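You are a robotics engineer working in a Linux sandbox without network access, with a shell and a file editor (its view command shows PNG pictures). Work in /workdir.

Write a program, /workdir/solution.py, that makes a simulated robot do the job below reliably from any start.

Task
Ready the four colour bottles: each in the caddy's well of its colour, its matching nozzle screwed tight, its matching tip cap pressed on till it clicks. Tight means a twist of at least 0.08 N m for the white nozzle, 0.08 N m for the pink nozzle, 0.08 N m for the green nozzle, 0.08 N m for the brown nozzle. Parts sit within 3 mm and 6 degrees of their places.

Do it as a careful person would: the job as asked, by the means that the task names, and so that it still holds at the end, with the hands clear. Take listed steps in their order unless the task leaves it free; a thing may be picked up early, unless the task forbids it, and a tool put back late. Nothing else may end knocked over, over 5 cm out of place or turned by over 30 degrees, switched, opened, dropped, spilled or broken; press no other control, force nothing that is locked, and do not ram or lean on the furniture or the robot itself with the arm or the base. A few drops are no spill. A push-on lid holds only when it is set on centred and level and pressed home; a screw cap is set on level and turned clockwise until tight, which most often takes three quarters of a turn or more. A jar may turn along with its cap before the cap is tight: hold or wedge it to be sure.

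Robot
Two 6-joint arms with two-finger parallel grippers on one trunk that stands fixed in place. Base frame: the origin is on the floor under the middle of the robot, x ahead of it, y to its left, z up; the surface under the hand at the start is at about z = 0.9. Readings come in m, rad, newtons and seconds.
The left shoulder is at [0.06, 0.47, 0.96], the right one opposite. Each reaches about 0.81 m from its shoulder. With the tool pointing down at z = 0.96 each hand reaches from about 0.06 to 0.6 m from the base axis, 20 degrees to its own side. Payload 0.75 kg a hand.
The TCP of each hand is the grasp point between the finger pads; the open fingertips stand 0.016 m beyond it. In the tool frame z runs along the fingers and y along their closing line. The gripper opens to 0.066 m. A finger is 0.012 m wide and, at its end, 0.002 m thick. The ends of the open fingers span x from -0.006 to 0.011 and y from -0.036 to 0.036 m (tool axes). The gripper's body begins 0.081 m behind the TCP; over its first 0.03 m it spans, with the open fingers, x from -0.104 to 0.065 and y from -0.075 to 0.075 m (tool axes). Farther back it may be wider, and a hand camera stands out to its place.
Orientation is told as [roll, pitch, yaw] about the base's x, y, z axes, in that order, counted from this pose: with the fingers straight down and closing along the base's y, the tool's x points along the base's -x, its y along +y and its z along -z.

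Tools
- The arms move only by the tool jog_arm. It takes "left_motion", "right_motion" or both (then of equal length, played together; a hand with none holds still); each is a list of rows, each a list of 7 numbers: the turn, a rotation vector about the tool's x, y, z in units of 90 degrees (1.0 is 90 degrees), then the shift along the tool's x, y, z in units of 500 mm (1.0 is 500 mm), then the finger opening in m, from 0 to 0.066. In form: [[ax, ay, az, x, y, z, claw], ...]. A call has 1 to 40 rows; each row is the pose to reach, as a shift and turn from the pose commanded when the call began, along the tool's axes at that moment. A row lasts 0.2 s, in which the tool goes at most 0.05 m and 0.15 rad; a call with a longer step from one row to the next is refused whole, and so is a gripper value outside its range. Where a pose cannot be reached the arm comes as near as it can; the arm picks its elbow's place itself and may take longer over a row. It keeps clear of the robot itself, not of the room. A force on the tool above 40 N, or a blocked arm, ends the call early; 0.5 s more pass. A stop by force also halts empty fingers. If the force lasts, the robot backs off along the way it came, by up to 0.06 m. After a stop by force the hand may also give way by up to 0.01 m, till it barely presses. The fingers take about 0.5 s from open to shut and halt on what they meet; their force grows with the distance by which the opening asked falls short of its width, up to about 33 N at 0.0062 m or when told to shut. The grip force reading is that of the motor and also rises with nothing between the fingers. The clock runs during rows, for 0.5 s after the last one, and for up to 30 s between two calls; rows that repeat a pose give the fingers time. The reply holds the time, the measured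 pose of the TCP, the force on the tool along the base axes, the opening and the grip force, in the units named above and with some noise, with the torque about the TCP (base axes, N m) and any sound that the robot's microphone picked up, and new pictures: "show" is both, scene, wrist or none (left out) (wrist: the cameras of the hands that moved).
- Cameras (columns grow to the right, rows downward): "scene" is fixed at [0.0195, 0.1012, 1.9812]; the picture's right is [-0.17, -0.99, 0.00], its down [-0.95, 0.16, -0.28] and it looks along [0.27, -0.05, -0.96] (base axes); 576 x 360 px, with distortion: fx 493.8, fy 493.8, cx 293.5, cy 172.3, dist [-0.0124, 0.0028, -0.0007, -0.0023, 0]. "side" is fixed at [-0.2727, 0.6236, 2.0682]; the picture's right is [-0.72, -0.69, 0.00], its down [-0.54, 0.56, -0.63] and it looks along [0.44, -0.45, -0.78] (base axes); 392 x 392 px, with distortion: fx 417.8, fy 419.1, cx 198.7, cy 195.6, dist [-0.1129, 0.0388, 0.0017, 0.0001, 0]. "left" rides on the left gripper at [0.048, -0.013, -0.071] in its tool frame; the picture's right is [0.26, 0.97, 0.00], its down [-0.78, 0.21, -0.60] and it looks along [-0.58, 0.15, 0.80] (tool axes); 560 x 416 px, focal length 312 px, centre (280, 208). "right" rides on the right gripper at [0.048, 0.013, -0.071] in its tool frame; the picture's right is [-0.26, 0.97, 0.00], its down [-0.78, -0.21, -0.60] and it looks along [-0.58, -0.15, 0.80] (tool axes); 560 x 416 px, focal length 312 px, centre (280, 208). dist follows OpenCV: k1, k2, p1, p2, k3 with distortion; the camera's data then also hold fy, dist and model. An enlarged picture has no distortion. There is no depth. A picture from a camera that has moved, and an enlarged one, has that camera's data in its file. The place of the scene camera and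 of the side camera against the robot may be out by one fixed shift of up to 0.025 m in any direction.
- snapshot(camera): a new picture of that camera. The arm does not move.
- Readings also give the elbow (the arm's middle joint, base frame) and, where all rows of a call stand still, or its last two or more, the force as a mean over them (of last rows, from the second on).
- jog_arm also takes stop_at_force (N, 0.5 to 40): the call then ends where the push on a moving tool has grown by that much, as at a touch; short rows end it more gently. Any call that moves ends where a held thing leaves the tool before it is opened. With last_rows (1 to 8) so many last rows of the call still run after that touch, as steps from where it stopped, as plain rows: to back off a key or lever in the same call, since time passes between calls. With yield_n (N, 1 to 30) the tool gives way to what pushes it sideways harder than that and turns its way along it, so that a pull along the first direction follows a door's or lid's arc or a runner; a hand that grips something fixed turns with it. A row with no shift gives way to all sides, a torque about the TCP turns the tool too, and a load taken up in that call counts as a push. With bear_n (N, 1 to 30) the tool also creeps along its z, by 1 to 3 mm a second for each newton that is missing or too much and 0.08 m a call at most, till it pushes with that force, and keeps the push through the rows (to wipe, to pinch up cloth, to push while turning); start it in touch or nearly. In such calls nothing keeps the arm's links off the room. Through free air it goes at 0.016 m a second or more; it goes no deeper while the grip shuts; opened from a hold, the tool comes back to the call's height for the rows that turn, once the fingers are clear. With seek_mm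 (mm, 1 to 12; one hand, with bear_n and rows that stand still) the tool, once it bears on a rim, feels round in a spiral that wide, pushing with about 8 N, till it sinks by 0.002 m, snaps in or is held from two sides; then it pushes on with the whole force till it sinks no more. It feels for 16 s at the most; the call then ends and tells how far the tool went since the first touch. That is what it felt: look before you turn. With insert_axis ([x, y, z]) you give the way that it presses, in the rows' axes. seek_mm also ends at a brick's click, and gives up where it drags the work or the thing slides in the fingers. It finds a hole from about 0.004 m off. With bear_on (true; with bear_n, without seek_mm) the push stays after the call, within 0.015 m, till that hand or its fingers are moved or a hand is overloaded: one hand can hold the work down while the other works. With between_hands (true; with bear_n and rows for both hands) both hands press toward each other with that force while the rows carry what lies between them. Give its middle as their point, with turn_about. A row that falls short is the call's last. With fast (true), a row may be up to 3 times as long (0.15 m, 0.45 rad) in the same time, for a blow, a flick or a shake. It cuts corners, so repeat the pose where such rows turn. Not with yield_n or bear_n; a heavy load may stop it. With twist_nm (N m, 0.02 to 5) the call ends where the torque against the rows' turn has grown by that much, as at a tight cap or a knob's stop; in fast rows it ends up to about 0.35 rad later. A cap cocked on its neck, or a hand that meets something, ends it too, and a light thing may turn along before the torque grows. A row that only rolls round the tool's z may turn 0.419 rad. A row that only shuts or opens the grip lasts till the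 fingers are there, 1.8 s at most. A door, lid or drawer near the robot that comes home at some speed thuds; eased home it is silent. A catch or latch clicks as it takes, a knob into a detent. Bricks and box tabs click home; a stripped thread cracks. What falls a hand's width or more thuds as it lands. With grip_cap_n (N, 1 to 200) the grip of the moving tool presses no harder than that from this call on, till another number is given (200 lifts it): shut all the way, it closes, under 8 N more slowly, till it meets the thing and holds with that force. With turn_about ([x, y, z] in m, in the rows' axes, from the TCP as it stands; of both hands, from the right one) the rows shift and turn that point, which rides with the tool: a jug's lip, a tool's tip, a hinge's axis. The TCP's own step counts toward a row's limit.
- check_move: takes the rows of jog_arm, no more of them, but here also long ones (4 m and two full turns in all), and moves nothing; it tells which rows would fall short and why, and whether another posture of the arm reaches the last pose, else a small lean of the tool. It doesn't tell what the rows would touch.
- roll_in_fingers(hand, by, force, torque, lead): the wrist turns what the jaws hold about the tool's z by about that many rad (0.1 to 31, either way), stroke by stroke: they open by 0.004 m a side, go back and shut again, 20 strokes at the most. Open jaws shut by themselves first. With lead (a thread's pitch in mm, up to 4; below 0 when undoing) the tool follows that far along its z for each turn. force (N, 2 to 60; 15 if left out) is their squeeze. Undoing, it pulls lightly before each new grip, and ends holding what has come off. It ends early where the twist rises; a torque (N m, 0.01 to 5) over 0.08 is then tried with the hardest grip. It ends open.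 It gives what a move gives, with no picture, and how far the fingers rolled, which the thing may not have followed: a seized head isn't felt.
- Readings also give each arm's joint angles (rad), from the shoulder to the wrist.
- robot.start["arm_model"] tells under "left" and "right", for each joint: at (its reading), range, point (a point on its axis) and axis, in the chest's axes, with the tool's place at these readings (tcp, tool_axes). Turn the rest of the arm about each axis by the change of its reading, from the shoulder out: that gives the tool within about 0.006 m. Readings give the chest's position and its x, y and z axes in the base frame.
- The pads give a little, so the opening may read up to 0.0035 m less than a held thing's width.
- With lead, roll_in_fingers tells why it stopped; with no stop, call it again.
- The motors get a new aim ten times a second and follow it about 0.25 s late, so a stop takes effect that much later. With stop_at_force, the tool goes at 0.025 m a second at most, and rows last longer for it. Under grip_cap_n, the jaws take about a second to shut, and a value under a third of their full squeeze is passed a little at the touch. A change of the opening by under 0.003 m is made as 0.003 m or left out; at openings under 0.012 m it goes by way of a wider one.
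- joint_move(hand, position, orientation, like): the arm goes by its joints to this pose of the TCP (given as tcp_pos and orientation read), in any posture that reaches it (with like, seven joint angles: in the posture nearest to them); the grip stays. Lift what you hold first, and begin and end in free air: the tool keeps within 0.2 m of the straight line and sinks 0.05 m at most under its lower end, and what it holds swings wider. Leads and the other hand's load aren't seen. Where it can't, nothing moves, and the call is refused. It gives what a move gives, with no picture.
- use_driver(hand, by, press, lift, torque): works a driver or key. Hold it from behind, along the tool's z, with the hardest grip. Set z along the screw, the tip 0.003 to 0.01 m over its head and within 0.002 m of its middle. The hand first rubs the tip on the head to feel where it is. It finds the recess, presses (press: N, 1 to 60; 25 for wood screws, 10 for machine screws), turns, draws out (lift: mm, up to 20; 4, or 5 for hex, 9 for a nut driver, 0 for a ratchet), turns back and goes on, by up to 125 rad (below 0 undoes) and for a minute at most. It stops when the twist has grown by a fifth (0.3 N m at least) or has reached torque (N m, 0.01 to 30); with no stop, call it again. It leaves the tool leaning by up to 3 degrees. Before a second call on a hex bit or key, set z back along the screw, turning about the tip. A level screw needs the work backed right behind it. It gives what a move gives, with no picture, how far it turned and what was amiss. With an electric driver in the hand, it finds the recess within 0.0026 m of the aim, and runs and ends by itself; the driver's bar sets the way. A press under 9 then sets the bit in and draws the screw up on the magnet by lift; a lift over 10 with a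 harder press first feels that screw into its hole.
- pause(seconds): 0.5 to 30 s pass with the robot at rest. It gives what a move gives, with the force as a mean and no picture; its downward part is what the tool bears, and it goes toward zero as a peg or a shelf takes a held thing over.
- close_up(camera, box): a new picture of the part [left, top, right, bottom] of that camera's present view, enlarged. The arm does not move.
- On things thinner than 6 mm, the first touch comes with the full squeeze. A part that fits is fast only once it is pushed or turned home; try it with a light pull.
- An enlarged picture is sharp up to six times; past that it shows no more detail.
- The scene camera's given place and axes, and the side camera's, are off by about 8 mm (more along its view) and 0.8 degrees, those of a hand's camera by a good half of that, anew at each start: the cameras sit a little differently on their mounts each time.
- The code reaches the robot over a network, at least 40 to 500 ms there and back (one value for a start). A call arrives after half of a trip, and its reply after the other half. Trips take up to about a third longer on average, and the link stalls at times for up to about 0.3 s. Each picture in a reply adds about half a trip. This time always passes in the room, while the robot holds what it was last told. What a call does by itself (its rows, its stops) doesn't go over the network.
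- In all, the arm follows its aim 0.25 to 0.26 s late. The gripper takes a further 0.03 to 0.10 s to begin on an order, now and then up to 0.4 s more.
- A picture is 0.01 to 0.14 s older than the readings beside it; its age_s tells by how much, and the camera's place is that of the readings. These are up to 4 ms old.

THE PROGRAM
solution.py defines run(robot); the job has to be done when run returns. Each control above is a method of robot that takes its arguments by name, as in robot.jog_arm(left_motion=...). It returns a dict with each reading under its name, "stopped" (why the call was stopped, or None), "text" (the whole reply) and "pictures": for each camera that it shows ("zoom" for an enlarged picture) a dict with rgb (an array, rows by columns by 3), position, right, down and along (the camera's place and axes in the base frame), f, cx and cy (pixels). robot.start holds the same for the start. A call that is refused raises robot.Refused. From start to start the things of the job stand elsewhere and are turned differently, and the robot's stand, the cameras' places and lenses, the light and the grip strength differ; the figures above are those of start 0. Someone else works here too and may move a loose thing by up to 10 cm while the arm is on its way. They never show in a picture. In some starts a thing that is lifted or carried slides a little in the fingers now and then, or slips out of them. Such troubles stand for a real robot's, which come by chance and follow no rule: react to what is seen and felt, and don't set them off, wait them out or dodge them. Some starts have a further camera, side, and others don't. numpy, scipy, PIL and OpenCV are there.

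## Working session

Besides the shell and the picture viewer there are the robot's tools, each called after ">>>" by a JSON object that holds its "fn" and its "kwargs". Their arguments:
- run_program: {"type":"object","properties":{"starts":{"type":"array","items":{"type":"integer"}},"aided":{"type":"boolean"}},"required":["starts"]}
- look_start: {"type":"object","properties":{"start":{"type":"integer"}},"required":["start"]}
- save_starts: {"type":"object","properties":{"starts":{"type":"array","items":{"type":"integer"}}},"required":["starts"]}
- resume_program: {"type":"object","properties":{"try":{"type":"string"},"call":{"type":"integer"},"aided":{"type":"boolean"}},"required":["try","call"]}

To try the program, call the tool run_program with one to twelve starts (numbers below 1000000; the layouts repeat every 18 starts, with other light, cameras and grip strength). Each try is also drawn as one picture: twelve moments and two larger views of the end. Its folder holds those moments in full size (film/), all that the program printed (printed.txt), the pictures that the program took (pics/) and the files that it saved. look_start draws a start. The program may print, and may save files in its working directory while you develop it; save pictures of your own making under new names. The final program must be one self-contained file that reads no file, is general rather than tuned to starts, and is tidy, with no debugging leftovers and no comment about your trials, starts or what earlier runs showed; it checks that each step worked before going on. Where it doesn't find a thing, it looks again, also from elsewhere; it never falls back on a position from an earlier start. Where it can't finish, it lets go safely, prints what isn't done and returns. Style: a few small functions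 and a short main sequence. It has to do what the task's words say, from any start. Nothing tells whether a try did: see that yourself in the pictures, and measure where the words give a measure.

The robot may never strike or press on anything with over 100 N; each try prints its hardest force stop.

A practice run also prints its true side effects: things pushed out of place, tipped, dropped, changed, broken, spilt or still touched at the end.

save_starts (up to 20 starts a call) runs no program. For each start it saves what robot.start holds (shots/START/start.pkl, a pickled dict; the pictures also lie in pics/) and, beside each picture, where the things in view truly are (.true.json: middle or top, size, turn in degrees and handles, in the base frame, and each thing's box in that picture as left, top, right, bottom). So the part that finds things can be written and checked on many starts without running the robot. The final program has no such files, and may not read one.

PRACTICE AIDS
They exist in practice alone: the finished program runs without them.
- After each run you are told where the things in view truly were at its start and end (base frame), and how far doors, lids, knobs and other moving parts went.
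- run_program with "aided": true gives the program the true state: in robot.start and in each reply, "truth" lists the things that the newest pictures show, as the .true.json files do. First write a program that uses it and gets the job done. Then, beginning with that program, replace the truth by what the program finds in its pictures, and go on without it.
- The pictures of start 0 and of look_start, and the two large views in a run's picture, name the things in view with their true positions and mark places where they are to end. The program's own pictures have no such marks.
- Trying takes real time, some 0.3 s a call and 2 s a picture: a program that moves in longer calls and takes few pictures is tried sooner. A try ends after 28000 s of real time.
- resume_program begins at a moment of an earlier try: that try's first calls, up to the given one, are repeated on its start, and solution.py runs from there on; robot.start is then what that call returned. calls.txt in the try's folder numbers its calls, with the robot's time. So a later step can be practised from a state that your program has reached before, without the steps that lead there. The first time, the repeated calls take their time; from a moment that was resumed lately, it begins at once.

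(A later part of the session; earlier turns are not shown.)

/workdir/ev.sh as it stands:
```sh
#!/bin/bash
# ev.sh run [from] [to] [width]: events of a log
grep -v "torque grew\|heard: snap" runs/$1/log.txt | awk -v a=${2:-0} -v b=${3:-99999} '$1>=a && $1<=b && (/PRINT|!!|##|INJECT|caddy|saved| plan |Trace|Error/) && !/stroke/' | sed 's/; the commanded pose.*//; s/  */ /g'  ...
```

>>> {"fn": "run_program", "kwargs": {"starts": [36,44,45,53,39,40,46,48,49,50,51,52], "aided": true}}

```text
start 36: the program ran to its end; ended at 2320 s after 1092 calls; force stops 0; side effects: none; picture: runs/055_start36/film.png
truly, at the start (base frame, m): colour caddy middle [0.389, -0.008, 0.921], turned -96.0 degrees; white squeeze bottle middle [0.4, 0.24, 0.967], turned -100.0 degrees; pink squeeze bottle middle [0.31, 0.24, 0.967], turned -92.0 degrees; green squeeze bottle middle [0.33, 0.321, 0.967], turned -8.0 degrees; brown squeeze bottle middle [0.4, 0.33, 0.967], turned -76.0 degrees; white nozzle middle [0.395, -0.31, 0.93], turned -90.0 degrees; pink nozzle middle [0.247, -0.298, 0.911], turned -168.0 degrees; green nozzle middle [0.324, -0.461, 0.915], turned 114.0 degrees; brown nozzle middle [0.387, -0.26, 0.93], turned -90.0 degrees; white tip cap middle [0.343, -0.282, 0.914], turned -55.0 degrees; pink tip cap middle [0.265, -0.093, 0.906], turned 117.0 degrees; green tip cap middle [0.478, -0.271, 0.906], turned 73.0 degrees; brown tip cap middle [0.315, -0.31, 0.917], turned -90.0 degrees; nozzle board middle [0.355, -0.285, 0.907], turned -90.0 degrees; colour bottle leaflet middle [0.585, 0.013, 1.033], turned -89.0 degrees; bottle board middle [0.355, 0.285, 0.904], turned -90.0 degrees
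truly, at the end (base frame, m): colour caddy middle [0.388, -0.009, 0.921], turned -96.0 degrees; white squeeze bottle middle [0.405, 0.093, 0.971], turned -7.0 degrees; pink squeeze bottle middle [0.399, 0.025, 0.971], turned -122.0 degrees; green squeeze bottle middle [0.391, -0.043, 0.971], turned 1.0 degrees; brown squeeze bottle middle [0.385, -0.111, 0.971], turned -98.0 degrees; white nozzle middle [0.405, 0.093, 1.041], turned -35.0 degrees; pink nozzle middle [0.399, 0.025, 1.041], turned 52.0 degrees; green nozzle middle [0.391, -0.043, 1.041], turned 4.0 degrees; brown nozzle middle [0.385, -0.111, 1.041], turned -150.0 degrees; white tip cap middle [0.405, 0.093, 1.062], turned -108.0 degrees; pink tip cap middle [0.399, 0.025, 1.062], turned 101.0 degrees; green tip cap middle [0.391, -0.043, 1.062], turned 166.0 degrees; brown tip cap middle [0.357, -0.277, 0.918], turned 89.0 degrees; nozzle cap middle [0.554, -0.532, 1.061], turned -70.0 degrees; nozzle board middle [0.357, -0.288, 0.907], turned -90.0 degrees; bottle board middle [0.355, 0.285, 0.904], turned -90.0 degrees
truly, parts that move: digital scale tare button slides from 0 (shut) to 2 (open) mm: -0 at the start, -0 to -0 on the way, -0 at the end
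undone: ['brown tip cap']

start 44: the program ran to its end; ended at 1550 s after 734 calls; force stops 0; side effects: none; picture: runs/055_start44/film.png
truly, at the start (base frame, m): colour caddy middle [0.434, -0.048, 0.921], turned -101.0 degrees; white squeeze bottle middle [0.448, 0.207, 0.967], turned 46.0 degrees; pink squeeze bottle middle [0.36, 0.19, 0.967], turned -92.0 degrees; green squeeze bottle middle [0.36, 0.28, 0.967], turned -84.0 degrees; brown squeeze bottle middle [0.45, 0.28, 0.967], turned -76.0 degrees; white nozzle middle [0.445, -0.36, 0.93], turned -90.0 degrees; pink nozzle middle [0.292, -0.353, 0.911], turned -180.0 degrees; green nozzle middle [0.509, -0.444, 0.915], turned -114.0 degrees; brown nozzle middle [0.437, -0.31, 0.93], turned -90.0 degrees; white tip cap middle [0.398, -0.368, 0.914], turned -153.0 degrees; pink tip cap middle [0.297, -0.428, 0.906], turned -138.0 degrees; green tip cap middle [0.514, -0.55, 0.906], turned 72.0 degrees; brown tip cap middle [0.359, -0.378, 0.914], turned -136.0 degrees; nozzle board middle [0.405, -0.335, 0.907], turned -90.0 degrees; bottle board middle [0.405, 0.235, 0.904], turned -90.0 degrees; nozzle cap middle [0.604, -0.582, 1.061], turned -70.0 degrees
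truly, at the end (base frame, m): colour caddy middle [0.433, -0.048, 0.921], turned -100.0 degrees; white squeeze bottle middle [0.458, 0.052, 0.971], turned 31.0 degrees; pink squeeze bottle middle [0.446, -0.016, 0.971], turned 8.0 degrees; green squeeze bottle middle [0.433, -0.083, 0.971], turned -29.0 degrees; brown squeeze bottle middle [0.421, -0.15, 0.971], turned -75.0 degrees; white nozzle middle [0.458, 0.052, 1.041], turned 65.0 degrees; pink nozzle middle [0.446, -0.016, 1.041], turned 46.0 degrees; green nozzle middle [0.433, -0.083, 1.041], turned -5.0 degrees; brown nozzle middle [0.421, -0.15, 1.041], turned 133.0 degrees; white tip cap middle [0.458, 0.052, 1.062], turned -170.0 degrees; pink tip cap middle [0.446, -0.016, 1.062], turned -34.0 degrees; green tip cap middle [0.433, -0.083, 1.062], turned 119.0 degrees; brown tip cap middle [0.421, -0.15, 1.062], turned 153.0 degrees; nozzle board middle [0.405, -0.335, 0.907], turned -90.0 degrees; nozzle cap middle [0.604, -0.582, 1.061], turned -70.0 degrees; bottle board middle [0.405, 0.235, 0.904], turned -90.0 degrees
truly, parts that move: digital scale tare button slides from 0 (shut) to 2 (open) mm: -0 at the start, -0 to -0 on the way, -0 at the end
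undone: []

start 45: the program ran to its end; ended at 1599 s after 727 calls; force stops 0; side effects: none; picture: runs/055_start45/film.png
truly, at the start (base frame, m): colour caddy middle [0.371, -0.077, 0.921], turned -88.0 degrees; white squeeze bottle middle [0.4, 0.14, 0.967], turned -100.0 degrees; pink squeeze bottle middle [0.311, 0.156, 0.967], turned -54.0 degrees; green squeeze bottle middle [0.31, 0.23, 0.967], turned -84.0 degrees; brown squeeze bottle middle [0.4, 0.23, 0.967], turned -76.0 degrees; white nozzle middle [0.386, -0.406, 0.93], turned -92.0 degrees; pink nozzle middle [0.525, -0.375, 0.915], turned 102.0 degrees; green nozzle middle [0.476, -0.266, 0.911], turned 139.0 degrees; brown nozzle middle [0.38, -0.356, 0.93], turned -92.0 degrees; white tip cap middle [0.34, -0.393, 0.914], turned -31.0 degrees; pink tip cap middle [0.505, -0.452, 0.906], turned 140.0 degrees; green tip cap middle [0.454, -0.449, 0.906], turned -35.0 degrees; brown tip cap middle [0.326, -0.361, 0.914], turned 16.0 degrees; nozzle board middle [0.347, -0.379, 0.907], turned -92.0 degrees; digital scale middle [0.63, 0.435, 0.909], turned -90.0 degrees; nozzle cap middle [0.554, -0.632, 1.061], turned -70.0 degrees
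truly, at the end (base frame, m): colour caddy middle [0.371, -0.078, 0.921], turned -88.0 degrees; white squeeze bottle middle [0.374, 0.025, 0.971], turned 152.0 degrees; pink squeeze bottle middle [0.376, -0.044, 0.971], turned -65.0 degrees; green squeeze bottle middle [0.379, -0.112, 0.971], turned -48.0 degrees; brown squeeze bottle middle [0.382, -0.18, 0.971], turned -55.0 degrees; white nozzle middle [0.374, 0.025, 1.041], turned -47.0 degrees; pink nozzle middle [0.376, -0.044, 1.041], turned 39.0 degrees; green nozzle middle [0.379, -0.112, 1.041], turned 64.0 degrees; brown nozzle middle [0.382, -0.18, 1.041], turned -4.0 degrees; white tip cap middle [0.374, 0.025, 1.062], turned -141.0 degrees; pink tip cap middle [0.376, -0.044, 1.062], turned 164.0 degrees; green tip cap middle [0.379, -0.112, 1.062], turned -4.0 degrees; brown tip cap middle [0.382, -0.18, 1.062], turned -79.0 degrees; nozzle board middle [0.347, -0.379, 0.907], turned -92.0 degrees; nozzle cap middle [0.554, -0.632, 1.061], turned -70.0 degrees; digital scale tare button middle [0.544, 0.38, 0.919], slid to -0.0 (shut 0.0, open 0.002)
truly, parts that move: digital scale tare button slides from 0 (shut) to 2 (open) mm: -0 at the start, -0 to -0 on the way, -0 at the end
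undone: []

start 53: the program ran to its end; ended at 1503 s after 736 calls; force stops 0; side effects: none; picture: runs/055_start53/film.png
truly, at the start (base frame, m): colour caddy middle [0.395, 0.032, 0.921], turned -91.0 degrees; white squeeze bottle middle [0.4, 0.29, 0.967], turned -100.0 degrees; pink squeeze bottle middle [0.31, 0.29, 0.967], turned -92.0 degrees; green squeeze bottle middle [0.31, 0.38, 0.967], turned -84.0 degrees; brown squeeze bottle middle [0.4, 0.38, 0.967], turned -76.0 degrees; white nozzle middle [0.395, -0.26, 0.93], turned -90.0 degrees; pink nozzle middle [0.273, -0.228, 0.923], turned 170.0 degrees; green nozzle middle [0.297, 0.003, 0.915], turned -21.0 degrees; brown nozzle middle [0.387, -0.21, 0.93], turned -90.0 degrees; white tip cap middle [0.35, -0.254, 0.914], turned -25.0 degrees; pink tip cap middle [0.416, -0.384, 0.906], turned 23.0 degrees; green tip cap middle [0.262, -0.049, 0.906], turned -135.0 degrees; brown tip cap middle [0.315, -0.26, 0.917], turned -90.0 degrees; nozzle board middle [0.355, -0.235, 0.907], turned -90.0 degrees; colour bottle leaflet middle [0.573, 0.041, 1.033], turned -87.0 degrees; bottle board middle [0.355, 0.335, 0.904], turned -90.0 degrees
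truly, at the end (base frame, m): colour caddy middle [0.395, 0.031, 0.921], turned -91.0 degrees; white squeeze bottle middle [0.404, 0.134, 0.971], turned -114.0 degrees; pink squeeze bottle middle [0.403, 0.066, 0.971], turned 180.0 degrees; green squeeze bottle middle [0.401, -0.002, 0.971], turned -70.0 degrees; brown squeeze bottle middle [0.4, -0.071, 0.971], turned -76.0 degrees; white nozzle middle [0.404, 0.134, 1.041], turned 125.0 degrees; pink nozzle middle [0.403, 0.066, 1.041], turned -77.0 degrees; green nozzle middle [0.401, -0.002, 1.041], turned -14.0 degrees; brown nozzle middle [0.4, -0.071, 1.041], turned 157.0 degrees; white tip cap middle [0.404, 0.134, 1.062], turned -157.0 degrees; pink tip cap middle [0.403, 0.066, 1.062], turned -165.0 degrees; green tip cap middle [0.401, -0.002, 1.062], turned 176.0 degrees; brown tip cap middle [0.4, -0.071, 1.062], turned -62.0 degrees; nozzle cap middle [0.554, -0.482, 1.061], turned -70.0 degrees; bottle board middle [0.355, 0.335, 0.904], turned -90.0 degrees; titanium dioxide bottle middle [0.554, -0.482, 0.975], turned -70.0 degrees
truly, parts that move: digital scale tare button slides from 0 (shut) to 2 (open) mm: -0 at the start, -0 to -0 on the way, -0 at the end
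undone: []

start 39: the program ran to its end; ended at 1691 s after 676 calls; force stops 0; side effects: none; picture: runs/055_start39/film.png
truly, at the start (base frame, m): colour caddy middle [0.408, -0.085, 0.921], turned -93.0 degrees; white squeeze bottle middle [0.4, 0.14, 0.967], turned -100.0 degrees; pink squeeze bottle middle [0.31, 0.14, 0.967], turned -92.0 degrees; green squeeze bottle middle [0.31, 0.23, 0.967], turned -84.0 degrees; brown squeeze bottle middle [0.4, 0.23, 0.967], turned -76.0 degrees; white nozzle middle [0.384, -0.42, 0.93], turned -89.0 degrees; pink nozzle middle [0.487, -0.391, 0.915], turned -178.0 degrees; green nozzle middle [0.286, -0.179, 0.915], turned -122.0 degrees; brown nozzle middle [0.376, -0.37, 0.93], turned -89.0 degrees; white tip cap middle [0.336, -0.366, 0.914], turned 92.0 degrees; pink tip cap middle [0.298, -0.106, 0.906], turned 144.0 degrees; green tip cap middle [0.42, -0.616, 0.906], turned -5.0 degrees; brown tip cap middle [0.331, -0.429, 0.914], turned 33.0 degrees; nozzle board middle [0.344, -0.395, 0.907], turned -89.0 degrees; digital scale tare button middle [0.544, 0.38, 0.919], slid to -0.0 (shut 0.0, open 0.002); digital scale middle [0.63, 0.435, 0.909], turned -90.0 degrees
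truly, at the end (base frame, m): colour caddy middle [0.407, -0.086, 0.921], turned -93.0 degrees; white squeeze bottle middle [0.42, 0.016, 0.971], turned -120.0 degrees; pink squeeze bottle middle [0.416, -0.052, 0.971], turned -57.0 degrees; green squeeze bottle middle [0.412, -0.12, 0.971], turned -53.0 degrees; brown squeeze bottle middle [0.409, -0.189, 0.971], turned -40.0 degrees; white nozzle middle [0.42, 0.016, 1.041], turned -119.0 degrees; pink nozzle middle [0.416, -0.052, 1.041], turned -25.0 degrees; green nozzle middle [0.412, -0.12, 1.041], turned -18.0 degrees; brown nozzle middle [0.409, -0.189, 1.041], turned -129.0 degrees; white tip cap middle [0.42, 0.016, 1.062], turned -171.0 degrees; pink tip cap middle [0.416, -0.052, 1.062], turned 165.0 degrees; green tip cap middle [0.412, -0.12, 1.062], turned 165.0 degrees; brown tip cap middle [0.409, -0.189, 1.062], turned 153.0 degrees; nozzle board middle [0.344, -0.395, 0.907], turned -89.0 degrees; nozzle cap middle [0.554, -0.632, 1.061], turned -70.0 degrees; titanium dioxide bottle middle [0.554, -0.632, 0.975], turned -70.0 degrees
truly, parts that move: digital scale tare button slides from 0 (shut) to 2 (open) mm: -0 at the start, -0 to -0 on the way, -0 at the end
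undone: []

start 40: the program ran to its end; ended at 1499 s after 694 calls; force stops 0; side effects: none; picture: runs/055_start40/film.png
truly, at the start (base frame, m): colour caddy middle [0.37, 0.117, 0.921], turned -100.0 degrees; white squeeze bottle middle [0.4, 0.34, 0.967], turned -100.0 degrees; pink squeeze bottle middle [0.31, 0.34, 0.967], turned -92.0 degrees; green squeeze bottle middle [0.31, 0.43, 0.967], turned -84.0 degrees; brown squeeze bottle middle [0.4, 0.43, 0.967], turned -76.0 degrees; white nozzle middle [0.395, -0.21, 0.93], turned -90.0 degrees; pink nozzle middle [0.244, -0.28, 0.915], turned -175.0 degrees; green nozzle middle [0.42, -0.39, 0.915], turned 99.0 degrees; brown nozzle middle [0.387, -0.16, 0.93], turned -90.0 degrees; white tip cap middle [0.315, -0.16, 0.917], turned -90.0 degrees; pink tip cap middle [0.511, -0.197, 0.906], turned 56.0 degrees; green tip cap middle [0.375, -0.272, 0.914], turned 116.0 degrees; brown tip cap middle [0.311, -0.193, 0.914], turned 12.0 degrees; nozzle board middle [0.355, -0.185, 0.907], turned -90.0 degrees; colour bottle leaflet middle [0.571, 0.072, 1.033], turned -92.0 degrees; bottle board middle [0.355, 0.385, 0.904], turned -90.0 degrees
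truly, at the end (base frame, m): colour caddy middle [0.369, 0.117, 0.921], turned -100.0 degrees; white squeeze bottle middle [0.395, 0.215, 0.971], turned 155.0 degrees; pink squeeze bottle middle [0.383, 0.149, 0.971], turned 29.0 degrees; green squeeze bottle middle [0.37, 0.083, 0.971], turned -125.0 degrees; brown squeeze bottle middle [0.359, 0.015, 0.971], turned -140.0 degrees; white nozzle middle [0.395, 0.215, 1.041], turned 154.0 degrees; pink nozzle middle [0.383, 0.149, 1.041], turned 14.0 degrees; green nozzle middle [0.37, 0.083, 1.041], turned 79.0 degrees; brown nozzle middle [0.359, 0.015, 1.041], turned 155.0 degrees; white tip cap middle [0.395, 0.215, 1.062], turned -71.0 degrees; pink tip cap middle [0.383, 0.149, 1.062], turned 165.0 degrees; green tip cap middle [0.37, 0.083, 1.062], turned -176.0 degrees; brown tip cap middle [0.359, 0.015, 1.062], turned -63.0 degrees; bottle board middle [0.355, 0.385, 0.904], turned -90.0 degrees; nozzle cap middle [0.554, -0.432, 1.061], turned -70.0 degrees; titanium dioxide bottle middle [0.554, -0.432, 0.975], turned -70.0 degrees
truly, parts that move: digital scale tare button slides from 0 (shut) to 2 (open) mm: -0 at the start, -0 to -0 on the way, -0 at the end
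undone: []

start 46: the program ran to its end; ended at 1707 s after 733 calls; force stops 0; side effects: none; picture: runs/055_start46/film.png
truly, at the start (base frame, m): colour caddy middle [0.424, -0.042, 0.921], turned -92.0 degrees; white squeeze bottle middle [0.45, 0.19, 0.967], turned -100.0 degrees; pink squeeze bottle middle [0.36, 0.19, 0.967], turned -92.0 degrees; green squeeze bottle middle [0.365, 0.266, 0.967], turned 54.0 degrees; brown squeeze bottle middle [0.439, 0.257, 0.967], turned 107.0 degrees; white nozzle middle [0.372, -0.357, 0.923], turned 89.0 degrees; pink nozzle middle [0.326, -0.299, 0.923], turned 142.0 degrees; green nozzle middle [0.497, -0.333, 0.915], turned -131.0 degrees; brown nozzle middle [0.437, -0.31, 0.93], turned -90.0 degrees; white tip cap middle [0.396, -0.293, 0.914], turned -35.0 degrees; pink tip cap middle [0.297, -0.386, 0.906], turned -28.0 degrees; green tip cap middle [0.541, -0.277, 0.906], turned -111.0 degrees; brown tip cap middle [0.408, -0.359, 0.914], turned 81.0 degrees; nozzle board middle [0.405, -0.335, 0.907], turned -90.0 degrees; digital scale tare button middle [0.594, 0.43, 0.919], slid to -0.0 (shut 0.0, open 0.002); bottle board middle [0.405, 0.235, 0.904], turned -90.0 degrees
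truly, at the end (base frame, m): colour caddy middle [0.423, -0.042, 0.921], turned -92.0 degrees; white squeeze bottle middle [0.435, 0.06, 0.971], turned 163.0 degrees; pink squeeze bottle middle [0.432, -0.008, 0.971], turned -134.0 degrees; green squeeze bottle middle [0.428, -0.076, 0.971], turned 78.0 degrees; brown squeeze bottle middle [0.426, -0.145, 0.971], turned 140.0 degrees; white nozzle middle [0.435, 0.06, 1.041], turned -66.0 degrees; pink nozzle middle [0.432, -0.008, 1.041], turned -38.0 degrees; green nozzle middle [0.428, -0.076, 1.041], turned -23.0 degrees; brown nozzle middle [0.426, -0.145, 1.041], turned 2.0 degrees; white tip cap middle [0.435, 0.06, 1.062], turned -166.0 degrees; pink tip cap middle [0.432, -0.008, 1.062], turned 179.0 degrees; green tip cap middle [0.428, -0.076, 1.062], turned -163.0 degrees; brown tip cap middle [0.426, -0.145, 1.062], turned -66.0 degrees; nozzle board middle [0.401, -0.334, 0.907], turned -90.0 degrees; nozzle cap middle [0.604, -0.582, 1.061], turned -70.0 degrees; bottle board middle [0.405, 0.235, 0.904], turned -90.0 degrees
truly, parts that move: digital scale tare button slides from 0 (shut) to 2 (open) mm: -0 at the start, -0 to -0 on the way, -0 at the end
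undone: []

start 48: the program ran to its end; ended at 1732 s after 723 calls; force stops 0; side effects: none; picture: runs/055_start48/film.png
truly, at the start (base frame, m): colour caddy middle [0.493, 0.004, 0.921], turned -97.0 degrees; white squeeze bottle middle [0.5, 0.24, 0.967], turned -100.0 degrees; pink squeeze bottle middle [0.41, 0.24, 0.967], turned -92.0 degrees; green squeeze bottle middle [0.41, 0.33, 0.967], turned -84.0 degrees; brown squeeze bottle middle [0.481, 0.313, 0.967], turned -158.0 degrees; white nozzle middle [0.495, -0.31, 0.93], turned -90.0 degrees; pink nozzle middle [0.496, -0.211, 0.923], turned -140.0 degrees; green nozzle middle [0.522, -0.501, 0.915], turned 23.0 degrees; brown nozzle middle [0.487, -0.26, 0.93], turned -90.0 degrees; white tip cap middle [0.415, -0.26, 0.917], turned -90.0 degrees; pink tip cap middle [0.385, 0.156, 0.906], turned 150.0 degrees; green tip cap middle [0.577, -0.41, 0.906], turned -105.0 degrees; brown tip cap middle [0.439, -0.311, 0.914], turned 62.0 degrees; nozzle board middle [0.455, -0.285, 0.907], turned -90.0 degrees; bottle board middle [0.455, 0.285, 0.904], turned -90.0 degrees; colour bottle leaflet middle [0.686, -0.013, 1.033], turned -91.0 degrees
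truly, at the end (base frame, m): colour caddy middle [0.492, 0.004, 0.921], turned -98.0 degrees; white squeeze bottle middle [0.513, 0.104, 0.971], turned -116.0 degrees; pink squeeze bottle middle [0.504, 0.037, 0.971], turned -156.0 degrees; green squeeze bottle middle [0.495, -0.03, 0.971], turned -58.0 degrees; brown squeeze bottle middle [0.486, -0.097, 0.971], turned -116.0 degrees; white nozzle middle [0.513, 0.104, 1.041], turned -172.0 degrees; pink nozzle middle [0.504, 0.037, 1.041], turned 10.0 degrees; green nozzle middle [0.495, -0.03, 1.041], turned 7.0 degrees; brown nozzle middle [0.486, -0.097, 1.041], turned 23.0 degrees; white tip cap middle [0.513, 0.104, 1.062], turned -60.0 degrees; pink tip cap middle [0.504, 0.037, 1.062], turned -179.0 degrees; green tip cap middle [0.495, -0.03, 1.062], turned -180.0 degrees; brown tip cap middle [0.486, -0.097, 1.062], turned -100.0 degrees; bottle board middle [0.455, 0.285, 0.904], turned -90.0 degrees; nozzle board middle [0.454, -0.285, 0.907], turned -90.0 degrees; nozzle cap middle [0.654, -0.532, 1.061], turned -70.0 degrees
truly, parts that move: digital scale tare button slides from 0 (shut) to 2 (open) mm: -0 at the start, -0 to -0 on the way, -0 at the end
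undone: []

start 49: the program ran to its end; ended at 1583 s after 667 calls; force stops 0; side effects: none; picture: runs/055_start49/film.png
truly, at the start (base frame, m): colour caddy middle [0.392, 0.061, 0.921], turned -114.0 degrees; white squeeze bottle middle [0.43, 0.286, 0.967], turned -140.0 degrees; pink squeeze bottle middle [0.355, 0.288, 0.967], turned -94.0 degrees; green squeeze bottle middle [0.359, 0.378, 0.967], turned -86.0 degrees; brown squeeze bottle middle [0.449, 0.374, 0.967], turned -78.0 degrees; white nozzle middle [0.411, -0.256, 0.923], turned 180.0 degrees; pink nozzle middle [0.558, -0.39, 0.915], turned 48.0 degrees; green nozzle middle [0.537, -0.263, 0.915], turned 120.0 degrees; brown nozzle middle [0.437, -0.21, 0.93], turned -90.0 degrees; white tip cap middle [0.374, -0.19, 0.914], turned -173.0 degrees; pink tip cap middle [0.479, -0.226, 0.914], turned -37.0 degrees; green tip cap middle [0.333, -0.279, 0.914], turned 5.0 degrees; brown tip cap middle [0.371, -0.239, 0.914], turned -25.0 degrees; nozzle board middle [0.405, -0.235, 0.907], turned -90.0 degrees; colour bottle leaflet middle [0.631, 0.029, 1.033], turned -90.0 degrees; bottle board middle [0.402, 0.331, 0.904], turned -92.0 degrees
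truly, at the end (base frame, m): colour caddy middle [0.392, 0.06, 0.921], turned -114.0 degrees; white squeeze bottle middle [0.439, 0.151, 0.971], turned -162.0 degrees; pink squeeze bottle middle [0.412, 0.089, 0.971], turned -119.0 degrees; green squeeze bottle middle [0.384, 0.027, 0.971], turned -143.0 degrees; brown squeeze bottle middle [0.357, -0.036, 0.971], turned -147.0 degrees; white nozzle middle [0.439, 0.151, 1.041], turned 38.0 degrees; pink nozzle middle [0.412, 0.089, 1.041], turned 24.0 degrees; green nozzle middle [0.384, 0.027, 1.041], turned -14.0 degrees; brown nozzle middle [0.357, -0.036, 1.041], turned -166.0 degrees; white tip cap middle [0.439, 0.151, 1.062], turned -168.0 degrees; pink tip cap middle [0.412, 0.089, 1.062], turned -152.0 degrees; green tip cap middle [0.384, 0.027, 1.062], turned -169.0 degrees; brown tip cap middle [0.357, -0.036, 1.062], turned -72.0 degrees; bottle board middle [0.402, 0.331, 0.904], turned -92.0 degrees; nozzle cap middle [0.604, -0.482, 1.061], turned -70.0 degrees; nozzle board middle [0.405, -0.235, 0.907], turned -90.0 degrees
truly, parts that move: digital scale tare button slides from 0 (shut) to 2 (open) mm: -0 at the start, -0 to -0 on the way, -0 at the end
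undone: []

start 50: the program ran to its end; ended at 1601 s after 702 calls; force stops 0; side effects: none; picture: runs/055_start50/film.png
truly, at the start (base frame, m): colour caddy middle [0.348, -0.09, 0.921], turned -86.0 degrees; white squeeze bottle middle [0.38, 0.159, 0.967], turned -84.0 degrees; pink squeeze bottle middle [0.31, 0.14, 0.967], turned -92.0 degrees; green squeeze bottle middle [0.31, 0.23, 0.967], turned -84.0 degrees; brown squeeze bottle middle [0.4, 0.23, 0.967], turned -76.0 degrees; white nozzle middle [0.341, -0.439, 0.923], turned -115.0 degrees; pink nozzle middle [0.428, -0.307, 0.923], turned -173.0 degrees; green nozzle middle [0.277, -0.417, 0.911], turned -16.0 degrees; brown nozzle middle [0.403, -0.37, 0.93], turned -93.0 degrees; white tip cap middle [0.329, -0.355, 0.914], turned -109.0 degrees; pink tip cap middle [0.266, -0.172, 0.906], turned 180.0 degrees; green tip cap middle [0.34, -0.493, 0.914], turned -143.0 degrees; brown tip cap middle [0.366, -0.364, 0.914], turned 164.0 degrees; nozzle board middle [0.37, -0.394, 0.907], turned -93.0 degrees; digital scale tare button middle [0.544, 0.38, 0.919], slid to -0.0 (shut 0.0, open 0.002); nozzle cap middle [0.554, -0.632, 1.061], turned -70.0 degrees
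truly, at the end (base frame, m): colour caddy middle [0.348, -0.091, 0.921], turned -86.0 degrees; white squeeze bottle middle [0.348, 0.012, 0.971], turned -132.0 degrees; pink squeeze bottle middle [0.352, -0.056, 0.971], turned -110.0 degrees; green squeeze bottle middle [0.357, -0.125, 0.971], turned -55.0 degrees; brown squeeze bottle middle [0.362, -0.193, 0.971], turned -70.0 degrees; white nozzle middle [0.348, 0.012, 1.041], turned 157.0 degrees; pink nozzle middle [0.352, -0.056, 1.041], turned -4.0 degrees; green nozzle middle [0.357, -0.125, 1.041], turned 116.0 degrees; brown nozzle middle [0.362, -0.193, 1.041], turned 60.0 degrees; white tip cap middle [0.348, 0.012, 1.062], turned -94.0 degrees; pink tip cap middle [0.352, -0.056, 1.062], turned 164.0 degrees; green tip cap middle [0.357, -0.125, 1.062], turned 159.0 degrees; brown tip cap middle [0.362, -0.193, 1.062], turned -71.0 degrees; nozzle board middle [0.37, -0.394, 0.907], turned -93.0 degrees; nozzle cap middle [0.554, -0.632, 1.061], turned -70.0 degrees; digital scale tare button middle [0.544, 0.38, 0.919], slid to -0.0 (shut 0.0, open 0.002)
truly, parts that move: digital scale tare button slides from 0 (shut) to 2 (open) mm: -0 at the start, -0 to -0 on the way, -0 at the end
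undone: []

start 51: the program ran to its end; ended at 1647 s after 771 calls; force stops 0; side effects: none; picture: runs/055_start51/film.png
truly, at the start (base frame, m): colour caddy middle [0.397, 0.111, 0.921], turned -88.0 degrees; white squeeze bottle middle [0.4, 0.34, 0.967], turned -100.0 degrees; pink squeeze bottle middle [0.31, 0.34, 0.967], turned -92.0 degrees; green squeeze bottle middle [0.31, 0.43, 0.967], turned -84.0 degrees; brown squeeze bottle middle [0.4, 0.43, 0.967], turned -76.0 degrees; white nozzle middle [0.395, -0.21, 0.93], turned -90.0 degrees; pink nozzle middle [0.39, -0.352, 0.911], turned 21.0 degrees; green nozzle middle [0.474, -0.201, 0.915], turned -68.0 degrees; brown nozzle middle [0.387, -0.16, 0.93], turned -90.0 degrees; white tip cap middle [0.315, -0.172, 0.914], turned 90.0 degrees; pink tip cap middle [0.301, 0.057, 0.906], turned 58.0 degrees; green tip cap middle [0.299, -0.033, 0.906], turned -35.0 degrees; brown tip cap middle [0.349, -0.224, 0.914], turned 74.0 degrees; nozzle board middle [0.355, -0.185, 0.907], turned -90.0 degrees; colour bottle leaflet middle [0.577, 0.089, 1.033], turned -85.0 degrees; bottle board middle [0.355, 0.385, 0.904], turned -90.0 degrees
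truly, at the end (base frame, m): colour caddy middle [0.396, 0.11, 0.921], turned -89.0 degrees; white squeeze bottle middle [0.4, 0.212, 0.971], turned -175.0 degrees; pink squeeze bottle middle [0.403, 0.145, 0.971], turned 20.0 degrees; green squeeze bottle middle [0.404, 0.077, 0.971], turned -50.0 degrees; brown squeeze bottle middle [0.406, 0.009, 0.971], turned -120.0 degrees; white nozzle middle [0.4, 0.212, 1.041], turned 171.0 degrees; pink nozzle middle [0.403, 0.145, 1.041], turned 141.0 degrees; green nozzle middle [0.404, 0.077, 1.041], turned 135.0 degrees; brown nozzle middle [0.406, 0.009, 1.041], turned 173.0 degrees; white tip cap middle [0.4, 0.212, 1.062], turned -154.0 degrees; pink tip cap middle [0.403, 0.145, 1.062], turned -164.0 degrees; green tip cap middle [0.404, 0.077, 1.062], turned -167.0 degrees; brown tip cap middle [0.406, 0.009, 1.062], turned -170.0 degrees; bottle board middle [0.355, 0.385, 0.904], turned -90.0 degrees; nozzle cap middle [0.554, -0.432, 1.061], turned -70.0 degrees; titanium dioxide bottle middle [0.554, -0.432, 0.975], turned -70.0 degrees
truly, parts that move: digital scale tare button slides from 0 (shut) to 2 (open) mm: -0 at the start, -0 to -0 on the way, -0 at the end
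undone: []

start 52: the program ran to its end; ended at 1442 s after 714 calls; force stops 0; side effects: none; picture: runs/055_start52/film.png
truly, at the start (base frame, m): colour caddy middle [0.375, 0.003, 0.921], turned -104.0 degrees; white squeeze bottle middle [0.399, 0.243, 0.967], turned -98.0 degrees; pink squeeze bottle middle [0.309, 0.24, 0.967], turned -90.0 degrees; green squeeze bottle middle [0.305, 0.33, 0.967], turned -82.0 degrees; brown squeeze bottle middle [0.395, 0.333, 0.967], turned -74.0 degrees; white nozzle middle [0.401, -0.309, 0.93], turned -89.0 degrees; pink nozzle middle [0.246, -0.269, 0.915], turned -22.0 degrees; green nozzle middle [0.363, -0.497, 0.915], turned -142.0 degrees; brown nozzle middle [0.393, -0.259, 0.93], turned -89.0 degrees; white tip cap middle [0.321, -0.26, 0.917], turned -89.0 degrees; pink tip cap middle [0.532, -0.314, 0.906], turned 105.0 degrees; green tip cap middle [0.249, -0.188, 0.907], turned 56.0 degrees; brown tip cap middle [0.321, -0.31, 0.917], turned -89.0 degrees; nozzle board middle [0.361, -0.284, 0.907], turned -89.0 degrees; digital scale tare button middle [0.544, 0.48, 0.919], slid to -0.0 (shut 0.0, open 0.002); bottle board middle [0.352, 0.286, 0.904], turned -88.0 degrees
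truly, at the end (base frame, m): colour caddy middle [0.374, 0.003, 0.921], turned -104.0 degrees; white squeeze bottle middle [0.405, 0.1, 0.971], turned -104.0 degrees; pink squeeze bottle middle [0.389, 0.035, 0.971], turned -138.0 degrees; green squeeze bottle middle [0.373, -0.032, 0.971], turned -67.0 degrees; brown squeeze bottle middle [0.358, -0.098, 0.971], turned -89.0 degrees; white nozzle middle [0.405, 0.1, 1.041], turned 76.0 degrees; pink nozzle middle [0.389, 0.035, 1.041], turned -32.0 degrees; green nozzle middle [0.373, -0.032, 1.041], turned -12.0 degrees; brown nozzle middle [0.358, -0.098, 1.041], turned 53.0 degrees; white tip cap middle [0.405, 0.1, 1.062], turned -151.0 degrees; pink tip cap middle [0.389, 0.035, 1.062], turned 168.0 degrees; green tip cap middle [0.373, -0.032, 1.062], turned 47.0 degrees; brown tip cap middle [0.358, -0.098, 1.062], turned -79.0 degrees; nozzle cap middle [0.554, -0.532, 1.061], turned -70.0 degrees; nozzle board middle [0.359, -0.285, 0.907], turned -89.0 degrees; bottle board middle [0.352, 0.286, 0.904], turned -88.0 degrees
truly, parts that move: digital scale tare button slides from 0 (shut) to 2 (open) mm: -0 at the start, -0 to -0 on the way, -0 at the end
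undone: []
```

```bash
cd /workdir; for s in 36 44 45 53 39 40 46 48 49 50 51 52; do echo "== $s"; ./ev.sh 055_start$s | grep "PRINT\|!!\|## MOVED\|INJECT" | grep -v "All four" | head -24; done; cat /tmp/n.txt
```

```text
== 36
 481 1073 ## MOVED pink bottle [0.398, 0.025, 0.977] -> [0.399, 0.025, 0.971] tilt 0
 616 1355 PRINT the brown tip cap is not on the nozzle's tip
 617 1356 ## MOVED brown nozzle [0.381, -0.115, 1.042] -> [0.385, -0.11, 1.041] tilt 0
 651 1419 PRINT the brown tip cap is not on the nozzle's tip
 688 1491 PRINT the brown tip cap is not on the nozzle's tip
 726 1568 INJECT ends pink tip cap 2
 756 1657 PRINT the pink tip cap is no longer where it was
 788 1723 INJECT ends white tip cap 2
 879 1926 PRINT the brown tip cap is not on the nozzle's tip
 917 1997 PRINT the brown tip cap is not on the nozzle's tip
 918 1999 ## MOVED brown nozzle [0.381, -0.115, 1.042] -> [0.385, -0.11, 1.041] tilt 0
 960 2077 PRINT the brown tip cap is not on the nozzle's tip
 997 2146 PRINT the brown tip cap is not on the nozzle's tip
1033 2209 PRINT the brown tip cap is not on the nozzle's tip
1072 2280 PRINT the brown tip cap is not on the nozzle's tip
1073 2282 ## MOVED brown nozzle [0.38, -0.115, 1.042] -> [0.386, -0.111, 1.041] tilt 1
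1092 2320 PRINT Not done: brown tip cap
== 44
== 45
 354 805 PRINT the green nozzle is no longer where it was
== 53
 359 760 ## MOVED green bottle [0.401, -0.003, 0.971] -> [0.401, -0.002, 0.977] tilt 0
 360 761 ## MOVED green bottle [0.401, -0.002, 0.977] -> [0.402, -0.003, 0.971] tilt 0
 486 1006 PRINT the pink nozzle is not tight yet
== 39
== 40
== 46
 583 1340 !! jog_arm stopped in row 8 (right hand): the held thing left the tool
 583 1340 PRINT the right arm was stopped in row 8 (right hand): the held thing left the tool
== 48
== 49
== 50
 411 942 ## MOVED pink bottle [0.352, -0.057, 0.977] -> [0.353, -0.056, 0.971] tilt 0
 455 1040 !! jog_arm stopped in row 11 (right hand): the held thing left the tool
 455 1040 PRINT the right arm was stopped in row 11 (right hand): the held thing left the tool
 665 1522 PRINT the white tip cap is no longer where it was
== 51
 657 1357 INJECT ends pink tip cap 2
 711 1495 INJECT ends white tip cap 4
== 52
 612 1212 INJECT ends pink tip cap 2
36 bad 0 inf 0 with ends 0 0
48 bad 0 inf 0 with ends 0 0
```

```bash
cd /workdir && f(){ awk -v a=$2 -v b=$3 '$1>=a && $1<=b' runs/$1/log.txt | grep -v 'push ' | sed 's/; the commanded pose.*//; s/  */ /g' | cut -c1-165; echo; }; f 055_start36 586 690; f 055_start36 724 790; awk '$1>=605 && $1<=615' runs/055_start36/log.txt | grep push | sed 's/  */ /g'
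```

```text
 587 1301 !! jog_arm stopped in row 4 (left hand): the torque grew by the amount asked
 589 1304 stroke 1/17 True left p [ 404.5 84.4 1030.8] F [-1.7 1.3 -1.9] M [-0.06 0.03 0.02] w 35.5
 592 1308 let go at 52
 593 1308 observe white nozzle share 0.88 moved [0. 0.7 1. ] 0.3deg est-truth [ 6.8 -3.2 0.6] z1.0410 tilt 0/0
 593 1308 == saved ready_nozzle white nozzle True
 593 1308 plan brown tip cap right lean 15 roll 0 None
 597 1323 observe brown tip cap share 1.00 moved [-0. 0.1 -0.6] 0.1deg est-truth [ 5.6 -2.7 -0.1] z0.9170 tilt 0/0
 600 1329 closed in [ 0.7 -0.3 -0.3] right p [ 321.1 -313.1 928.8] F [0.4 0.4 1.2] M [ 0. -0.01 0.01] w 22.1
 603 1332 hold brown tip cap share 0.89 moved [ 1.2 0.8 -0.4] 1.5deg est-truth [ 6.5 -2.2 -2.4] z0.9460 tilt 2/2
 606 1341 hold brown tip cap share 0.99 moved [-1.1 -1. 1.2] 1.2deg est-truth [ 5.6 -2.3 -0.4] z1.0890 tilt 2/2
 609 1346 observe brown nozzle share 0.99 moved [-0.7 -0. 0.2] 0.2deg est-truth [ 5.9 -3. -0.2] z1.0410 tilt 0/0
 611 1350 lowered 0.6 off [-0.3 -0.3 -0.2] right p [ 390.3 -114.7 1074.8] F [3.5 2.9 0.7] M [-0.02 0.03 0.04] w 12.2
 615 1355 pressed False right p [ 386.5 -117.8 1070.7] F [-1.5 -1.7 0.9] M [ 0.06 -0.06 -0.02] w 11.8
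 616 1355 observe brown tip cap share 0.33 moved [ 2.5 0.1 -0.6] 0.0deg est-truth [ 9.8 1. -1.1] z1.0640 tilt 0/0
 616 1355 PRINT the brown tip cap is not on the nozzle's tip
 617 1356 ## MOVED brown nozzle [0.381, -0.115, 1.042] -> [0.385, -0.11, 1.041] tilt 0
 618 1356 hold brown tip cap share 1.00 moved [1. 0.5 3.7] 0.8deg est-truth [ 6. -2.3 -1.8] z1.0970 tilt 0/3
 621 1366 hold brown tip cap share 1.03 moved [-0.1 -0.4 -0.3] 0.7deg est-truth [ 7.5 -1.9 -1.9] z0.9280 tilt 2/0
 625 1373 lowered 0.2 off [-0.6 -0.2 0.2] right p [298.7 -60.7 917.6] F [-0.7 -0.1 5. ] M [-0.07 0.08 -0.03] w 11.8
 628 1377 let go at 34
 630 1380 inspect tip cap brown share 0.99 moved [-0.3 0.6 -2. ] 0.2deg est-truth [ 6.3 -2.2 -0.5] z0.9100 tilt 0/0
 630 1380 plan brown tip cap right lean 15 roll 1 None
 632 1389 observe brown tip cap share 0.93 moved [ 0. 0.2 -1.3] 0.1deg est-truth [ 6.3 -1.9 -1.8] z0.9100 tilt 0/0
 635 1395 closed in [ 1.1 -0.6 0.2] right p [294.6 -61.5 919. ] F [0.8 0.5 1.5] M [-0.03 0.06 0.01] w 22.2
 638 1398 hold brown tip cap share 0.99 moved [-0.6 -0.3 0.7] 0.2deg est-truth [ 6.3 -3. -0.2] z0.9330 tilt 1/1
 641 1406 hold brown tip cap share 1.00 moved [0.4 0.4 0.1] 0.2deg est-truth [ 5.7 -3.1 -0.5] z1.0870 tilt 1/1
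 644 1410 observe brown nozzle share 0.96 moved [0.5 0.8 0.4] 0.3deg est-truth [ 6.4 -3.2 0. ] z1.0410 tilt 0/0
 646 1414 lowered 0.9 off [-0.6 -0.3 0.2] right p [ 385.2 -115.1 1074. ] F [3.1 3.7 3.5] M [-0.07 0. 0.03] w 12.2
 650 1419 pressed False right p [ 382.1 -118.5 1070.3] F [-1.4 -1.6 0.7] M [ 0.05 -0.01 -0.03] w 12.0
 651 1419 observe brown tip cap share 0.14 moved [-0.3 -0.3 -0.2] 0.1deg est-truth [10.3 1.7 -0.9] z1.0640 tilt 1/0
 651 1419 PRINT the brown tip cap is not on the nozzle's tip
 653 1421 hold brown tip cap share 0.96 moved [-0.8 -0.5 2.2] 4.5deg est-truth [ 5. -2.6 -1.5] z1.0960 tilt 1/2
 657 1436 hold brown tip cap share 1.00 moved [-0.7 -0.6 0.5] 1.1deg est-truth [ 5.9 -3.1 -0.9] z0.9380 tilt 1/1
 660 1442 lowered 0.4 off [0.1 0.4 0.4] right p [ 344.5 -217.1 925.3] F [0.4 0.2 1.1] M [ 0. 0.03 -0.01] w 12.0
 663 1446 let go at 34
 665 1448 inspect tip cap brown share 1.00 moved [ 0.1 0.2 -1.5] 0.3deg est-truth [ 5.6 -3.3 -0.5] z0.9180 tilt 0/0
 665 1448 plan brown tip cap right lean 15 roll 0 None
 667 1455 observe brown tip cap share 0.99 moved [ 0.2 0.4 -0.8] 0.1deg est-truth [ 5.8 -2.9 -1.3] z0.9180 tilt 0/0
 671 1463 closed in [-0.1 0.2 -0.1] right p [ 339.4 -219.8 928.8] F [0.4 0.1 1.4] M [-0.03 0.01 -0.04] w 22.2
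 674 1466 hold brown tip cap share 0.95 moved [0.3 0. 0.6] 0.2deg est-truth [ 6.5 -3. -1. ] z0.9450 tilt 1/1
 677 1476 hold brown tip cap share 1.00 moved [-0.1 -0. 0.4] 0.1deg est-truth [ 5.7 -2.8 -0.6] z1.0880 tilt 0/0
 680 1480 observe brown nozzle share 0.98 moved [-0.5 -0.1 0. ] 0.1deg est-truth [ 5.9 -3.3 -0.4] z1.0410 tilt 0/0
 683 1486 lowered 0.6 off [ 0.5 0.6 -0.2] right p [ 391. -113. 1074.5] F [4.6 3.5 1.6] M [0.01 0.01 0.02] w 12.2
 687 1491 pressed False right p [ 387.7 -115.9 1069.8] F [-3.5 -3. -0.9] M [ 0.01 -0.08 0. ] w 12.0
 688 1491 observe brown tip cap share 0.25 moved [ 0.3 -0.6 0. ] 0.0deg est-truth [ 8.9 -0.3 -1.3] z1.0640 tilt 1/0
 688 1491 PRINT the brown tip cap is not on the nozzle's tip
 688 1491 == saved ready_cap brown tip cap False
 690 1493 hold brown tip cap share 0.99 moved [1.2 0.8 3.7] 0.9deg est-truth [ 6.7 -2.1 -1.1] z1.0960 tilt 1/3

 726 1568 let go at 34
 726 1568 == saved ready_cap green tip cap True
 726 1568 INJECT ends pink tip cap 2
 726 1568 plan pink tip cap right lean 90 roll 0 [ 0. 1. 0. 0.32 -0.229 0.914]
 730 1606 observe pink tip cap share 0.99 moved [ 0.2 0.1 -0.4] 0.3deg est-truth [ 6.1 -2.4 0.1] z0.9060 tilt 90/90
 733 1611 closed in [-0.4 -0.4 0.5] right p [268. -97. 919.4] F [0.4 1. 2.2] M [-0.03 0.02 0.03] w 27.8
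 736 1614 hold pink tip cap share 0.99 moved [ 0.7 0.1 -0.2] 0.1deg est-truth [ 6.3 -1.9 -0.8] z0.9320 tilt 90/89
 741 1632 hold pink tip cap share 1.00 moved [ 0.1 0. -0.2] 0.1deg est-truth [ 5.7 -2.2 0.1] z0.9320 tilt 90/90
 751 1648 lowered -3.6 off [ 0.5 0.4 -2.5] right p [ 323.9 -219.9 924.1] F [ 3.1 -0.7 16.2] M [-0.1 0.05 -0.04] w 18.2
 754 1652 let go at 40
 754 1652 plan pink tip cap right lean 90 roll 0 None
 756 1657 observe pink tip cap share 0.05 moved [ 2.9 -0.7 0. ] 3.3deg est-truth [-65. 12. -0.5] z0.9150 tilt 90/90
 756 1657 PRINT the pink tip cap is no longer where it was
 758 1661 inspect tip cap None share 0.14 moved [ 5. 7.1 -2.9] 90.0deg 
 761 1664 inspect tip cap pink share 1.00 moved [-5.1 -3.3 -1.9] 90.1deg est-truth [ 6.2 -3. -0.5] z0.9150 tilt 90/90
 761 1664 plan pink tip cap right lean 90 roll 1 None
 764 1673 observe pink tip cap share 1.00 moved [-0.4 0. 0.5] 0.2deg est-truth [ 5.8 -3. 0. ] z0.9150 tilt 90/90
 768 1681 closed in [ 0.1 -0.6 0.5] right p [ 390.4 -238.3 927.3] F [ 0.4 -0.2 1.3] M [-0.06 0. -0.03] w 21.4
 771 1684 hold pink tip cap share 1.00 moved [ 0.3 0.3 -0.5] 0.2deg est-truth [ 5.3 -3.1 -0.3] z0.9410 tilt 91/91
 777 1707 hold pink tip cap share 1.00 moved [ 0.2 -0. -0.1] 0.1deg est-truth [ 6.7 -3.1 0.4] z1.0880 tilt 1/1
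 780 1712 observe pink nozzle share 1.00 moved [ 0.2 -0.6 0.4] 0.0deg est-truth [ 6.2 -2.6 -0. ] z1.0410 tilt 0/0
 782 1716 lowered 0.7 off [-0.1 0.5 -0. ] right p [ 392.7 23.1 1060.7] F [-0.1 0.5 0.9] M [-0.03 0.05 0.04] w 12.2
 784 1718 !! jog_arm None heard: snap
 785 1720 pressed True right p [ 392.8 23.9 1053.6] F [-0.9 -0.2 2.9] M [ 0.03 -0.07 -0.02] w 11.8
 788 1723 let go at 34
 788 1723 == saved ready_cap pink tip cap True
 788 1723 INJECT ends white tip cap 2
 788 1723 plan white tip cap right lean 90 roll 0 [-0.707 0.707 0. 0.347 -0.287 0.914]

 612 1351 push [-0. -0. -9.] off [-1.5 -1. -1. ] [-0.8 0.9 -0.1] right p [ 388.8 -115.8 1073.9] F [-1. -1.7 5.9] M [ 0.08 -0.06 0.01] w 12.2
 613 1352 push [ -0. -0. -14.] off [-1.9 -0.8 -1.8] [-0.9 1.1 -0.1] right p [ 388.4 -115.6 1073. ] F [ 0.5 0.5 13.5] M [ 0.05 -0.04 0. ] w 12.2
 614 1354 push [ -0. -0. -17.] off [-1.8 -1. -4.8] [-0.9 1.1 -0.1] right p [ 388.5 -115.7 1070. ] F [ 2.4 3.1 15.2] M [-0.03 0.01 0.01] w 12.0
```

```bash
cd /workdir && for f in runs/0[3-5]*/log.txt; do grep -B3 "not on the nozzle's tip" $f | grep "observe\|pressed" | sed 's/  */ /g' | cut -c1-120 | sed "s#^#$(dirname $f | sed 's/runs\///') #"; done | grep -v 055_start36; echo; grep -c "pressed False" runs/05[2-5]*/log.txt | grep -v ":0"; grep -h -A1 "pressed False" runs/05[2-5]*/log.txt | grep observe | sed 's/  */ /g' | cut -c1-130
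```

```text
runs/052_start2/log.txt:1
runs/052_start5/log.txt:1
runs/054_start23/log.txt:2
runs/054_start24/log.txt:2
runs/054_start29/log.txt:1
runs/054_start4/log.txt:1
runs/055_start36/log.txt:10
runs/055_start52/log.txt:2
runs/055_start53/log.txt:1
 759 1541 observe white tip cap share 0.95 moved [-1.1 -1.2 0.1] 0.2deg est-truth [2. 2.6 0.6] z1.0630 tilt 1/0
 604 1183 observe green tip cap share 0.99 moved [ 0.7 1.9 -0.1] 0.1deg est-truth [0.6 2.1 0.8] z1.0630 tilt 1/0
 718 1543 observe green tip cap share 1.00 moved [0.9 2.7 0.3] 0.1deg est-truth [2.7 2.5 0.8] z1.0630 tilt 0/0
 770 1646 observe pink tip cap share 0.63 moved [-0.1 -0.8 0.2] 0.1deg est-truth [1. 2.2 0.3] z1.0630 tilt 1/0
 738 1462 observe brown tip cap share 0.67 moved [-0. 0.3 0.3] 0.1deg est-truth [-2.5 -6.3 0.5] z1.0630 tilt 1/0
 788 1561 observe green tip cap share 0.66 moved [-0.5 0.1 -0. ] 0.1deg est-truth [-3.1 -6.2 -0.3] z1.0630 tilt 1/0
 696 1440 observe pink tip cap share 0.64 moved [-0.8 0.6 -0.2] 0.2deg est-truth [-0.9 0.3 0.8] z1.0630 tilt 1/0
 732 1578 observe green tip cap share 0.71 moved [0.5 0.8 0.2] 0.7deg est-truth [ 9.2 -2. 0.3] z1.0630 tilt 2/1
 616 1355 observe brown tip cap share 0.33 moved [ 2.5 0.1 -0.6] 0.0deg est-truth [ 9.8 1. -1.1] z1.0640 tilt 0/0
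 651 1419 observe brown tip cap share 0.14 moved [-0.3 -0.3 -0.2] 0.1deg est-truth [10.3 1.7 -0.9] z1.0640 tilt 1/0
 688 1491 observe brown tip cap share 0.25 moved [ 0.3 -0.6 0. ] 0.0deg est-truth [ 8.9 -0.3 -1.3] z1.0640 tilt 1/0
 831 1834 observe white tip cap share 0.73 moved [ 0.4 0.1 -0.4] 0.1deg est-truth [ 6.6 -3. -0.6] z1.0630 tilt 0/0
 879 1926 observe brown tip cap share 0.38 moved [ 4.7 -1.2 2.2] 0.5deg est-truth [11.3 0.6 -1.1] z1.0640 tilt 2/0
 917 1997 observe brown tip cap share 0.28 moved [ 3.1 0.7 -0.3] 0.0deg est-truth [10. 1.6 -1.1] z1.0640 tilt 0/0
 960 2077 observe brown tip cap share 0.22 moved [ 3.8 -0.3 -0.2] 0.0deg est-truth [10.1 -0.3 -1.1] z1.0640 tilt 1/0
 997 2146 observe brown tip cap share 0.28 moved [2.2 1.3 0.4] 0.0deg est-truth [ 9.6 0.7 -1.2] z1.0640 tilt 0/0
1033 2209 observe brown tip cap share 0.29 moved [ 4. -0.7 1.2] 0.1deg est-truth [10.2 -0.4 -1.1] z1.0640 tilt 1/0
1072 2280 observe brown tip cap share 0.37 moved [ 0.7 -0.4 -0.1] 0.1deg est-truth [11.9 2.4 -1. ] z1.0640 tilt 0/0
 591 1174 observe green tip cap share 0.66 moved [0.3 4.3 0.1] 0.3deg est-truth [-7.1 1.1 -1.2] z1.0640 tilt 2/0
 661 1332 observe pink tip cap share 0.62 moved [-0.5 1. -0. ] 0.0deg est-truth [-6.6 1.2 -0.4] z1.0630 tilt 1/0
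 646 1315 observe green tip cap share 0.70 moved [ 0. 0.8 -0.1] 0.1deg est-truth [-1.5 -4.6 -0. ] z1.0630 tilt 0/0
```

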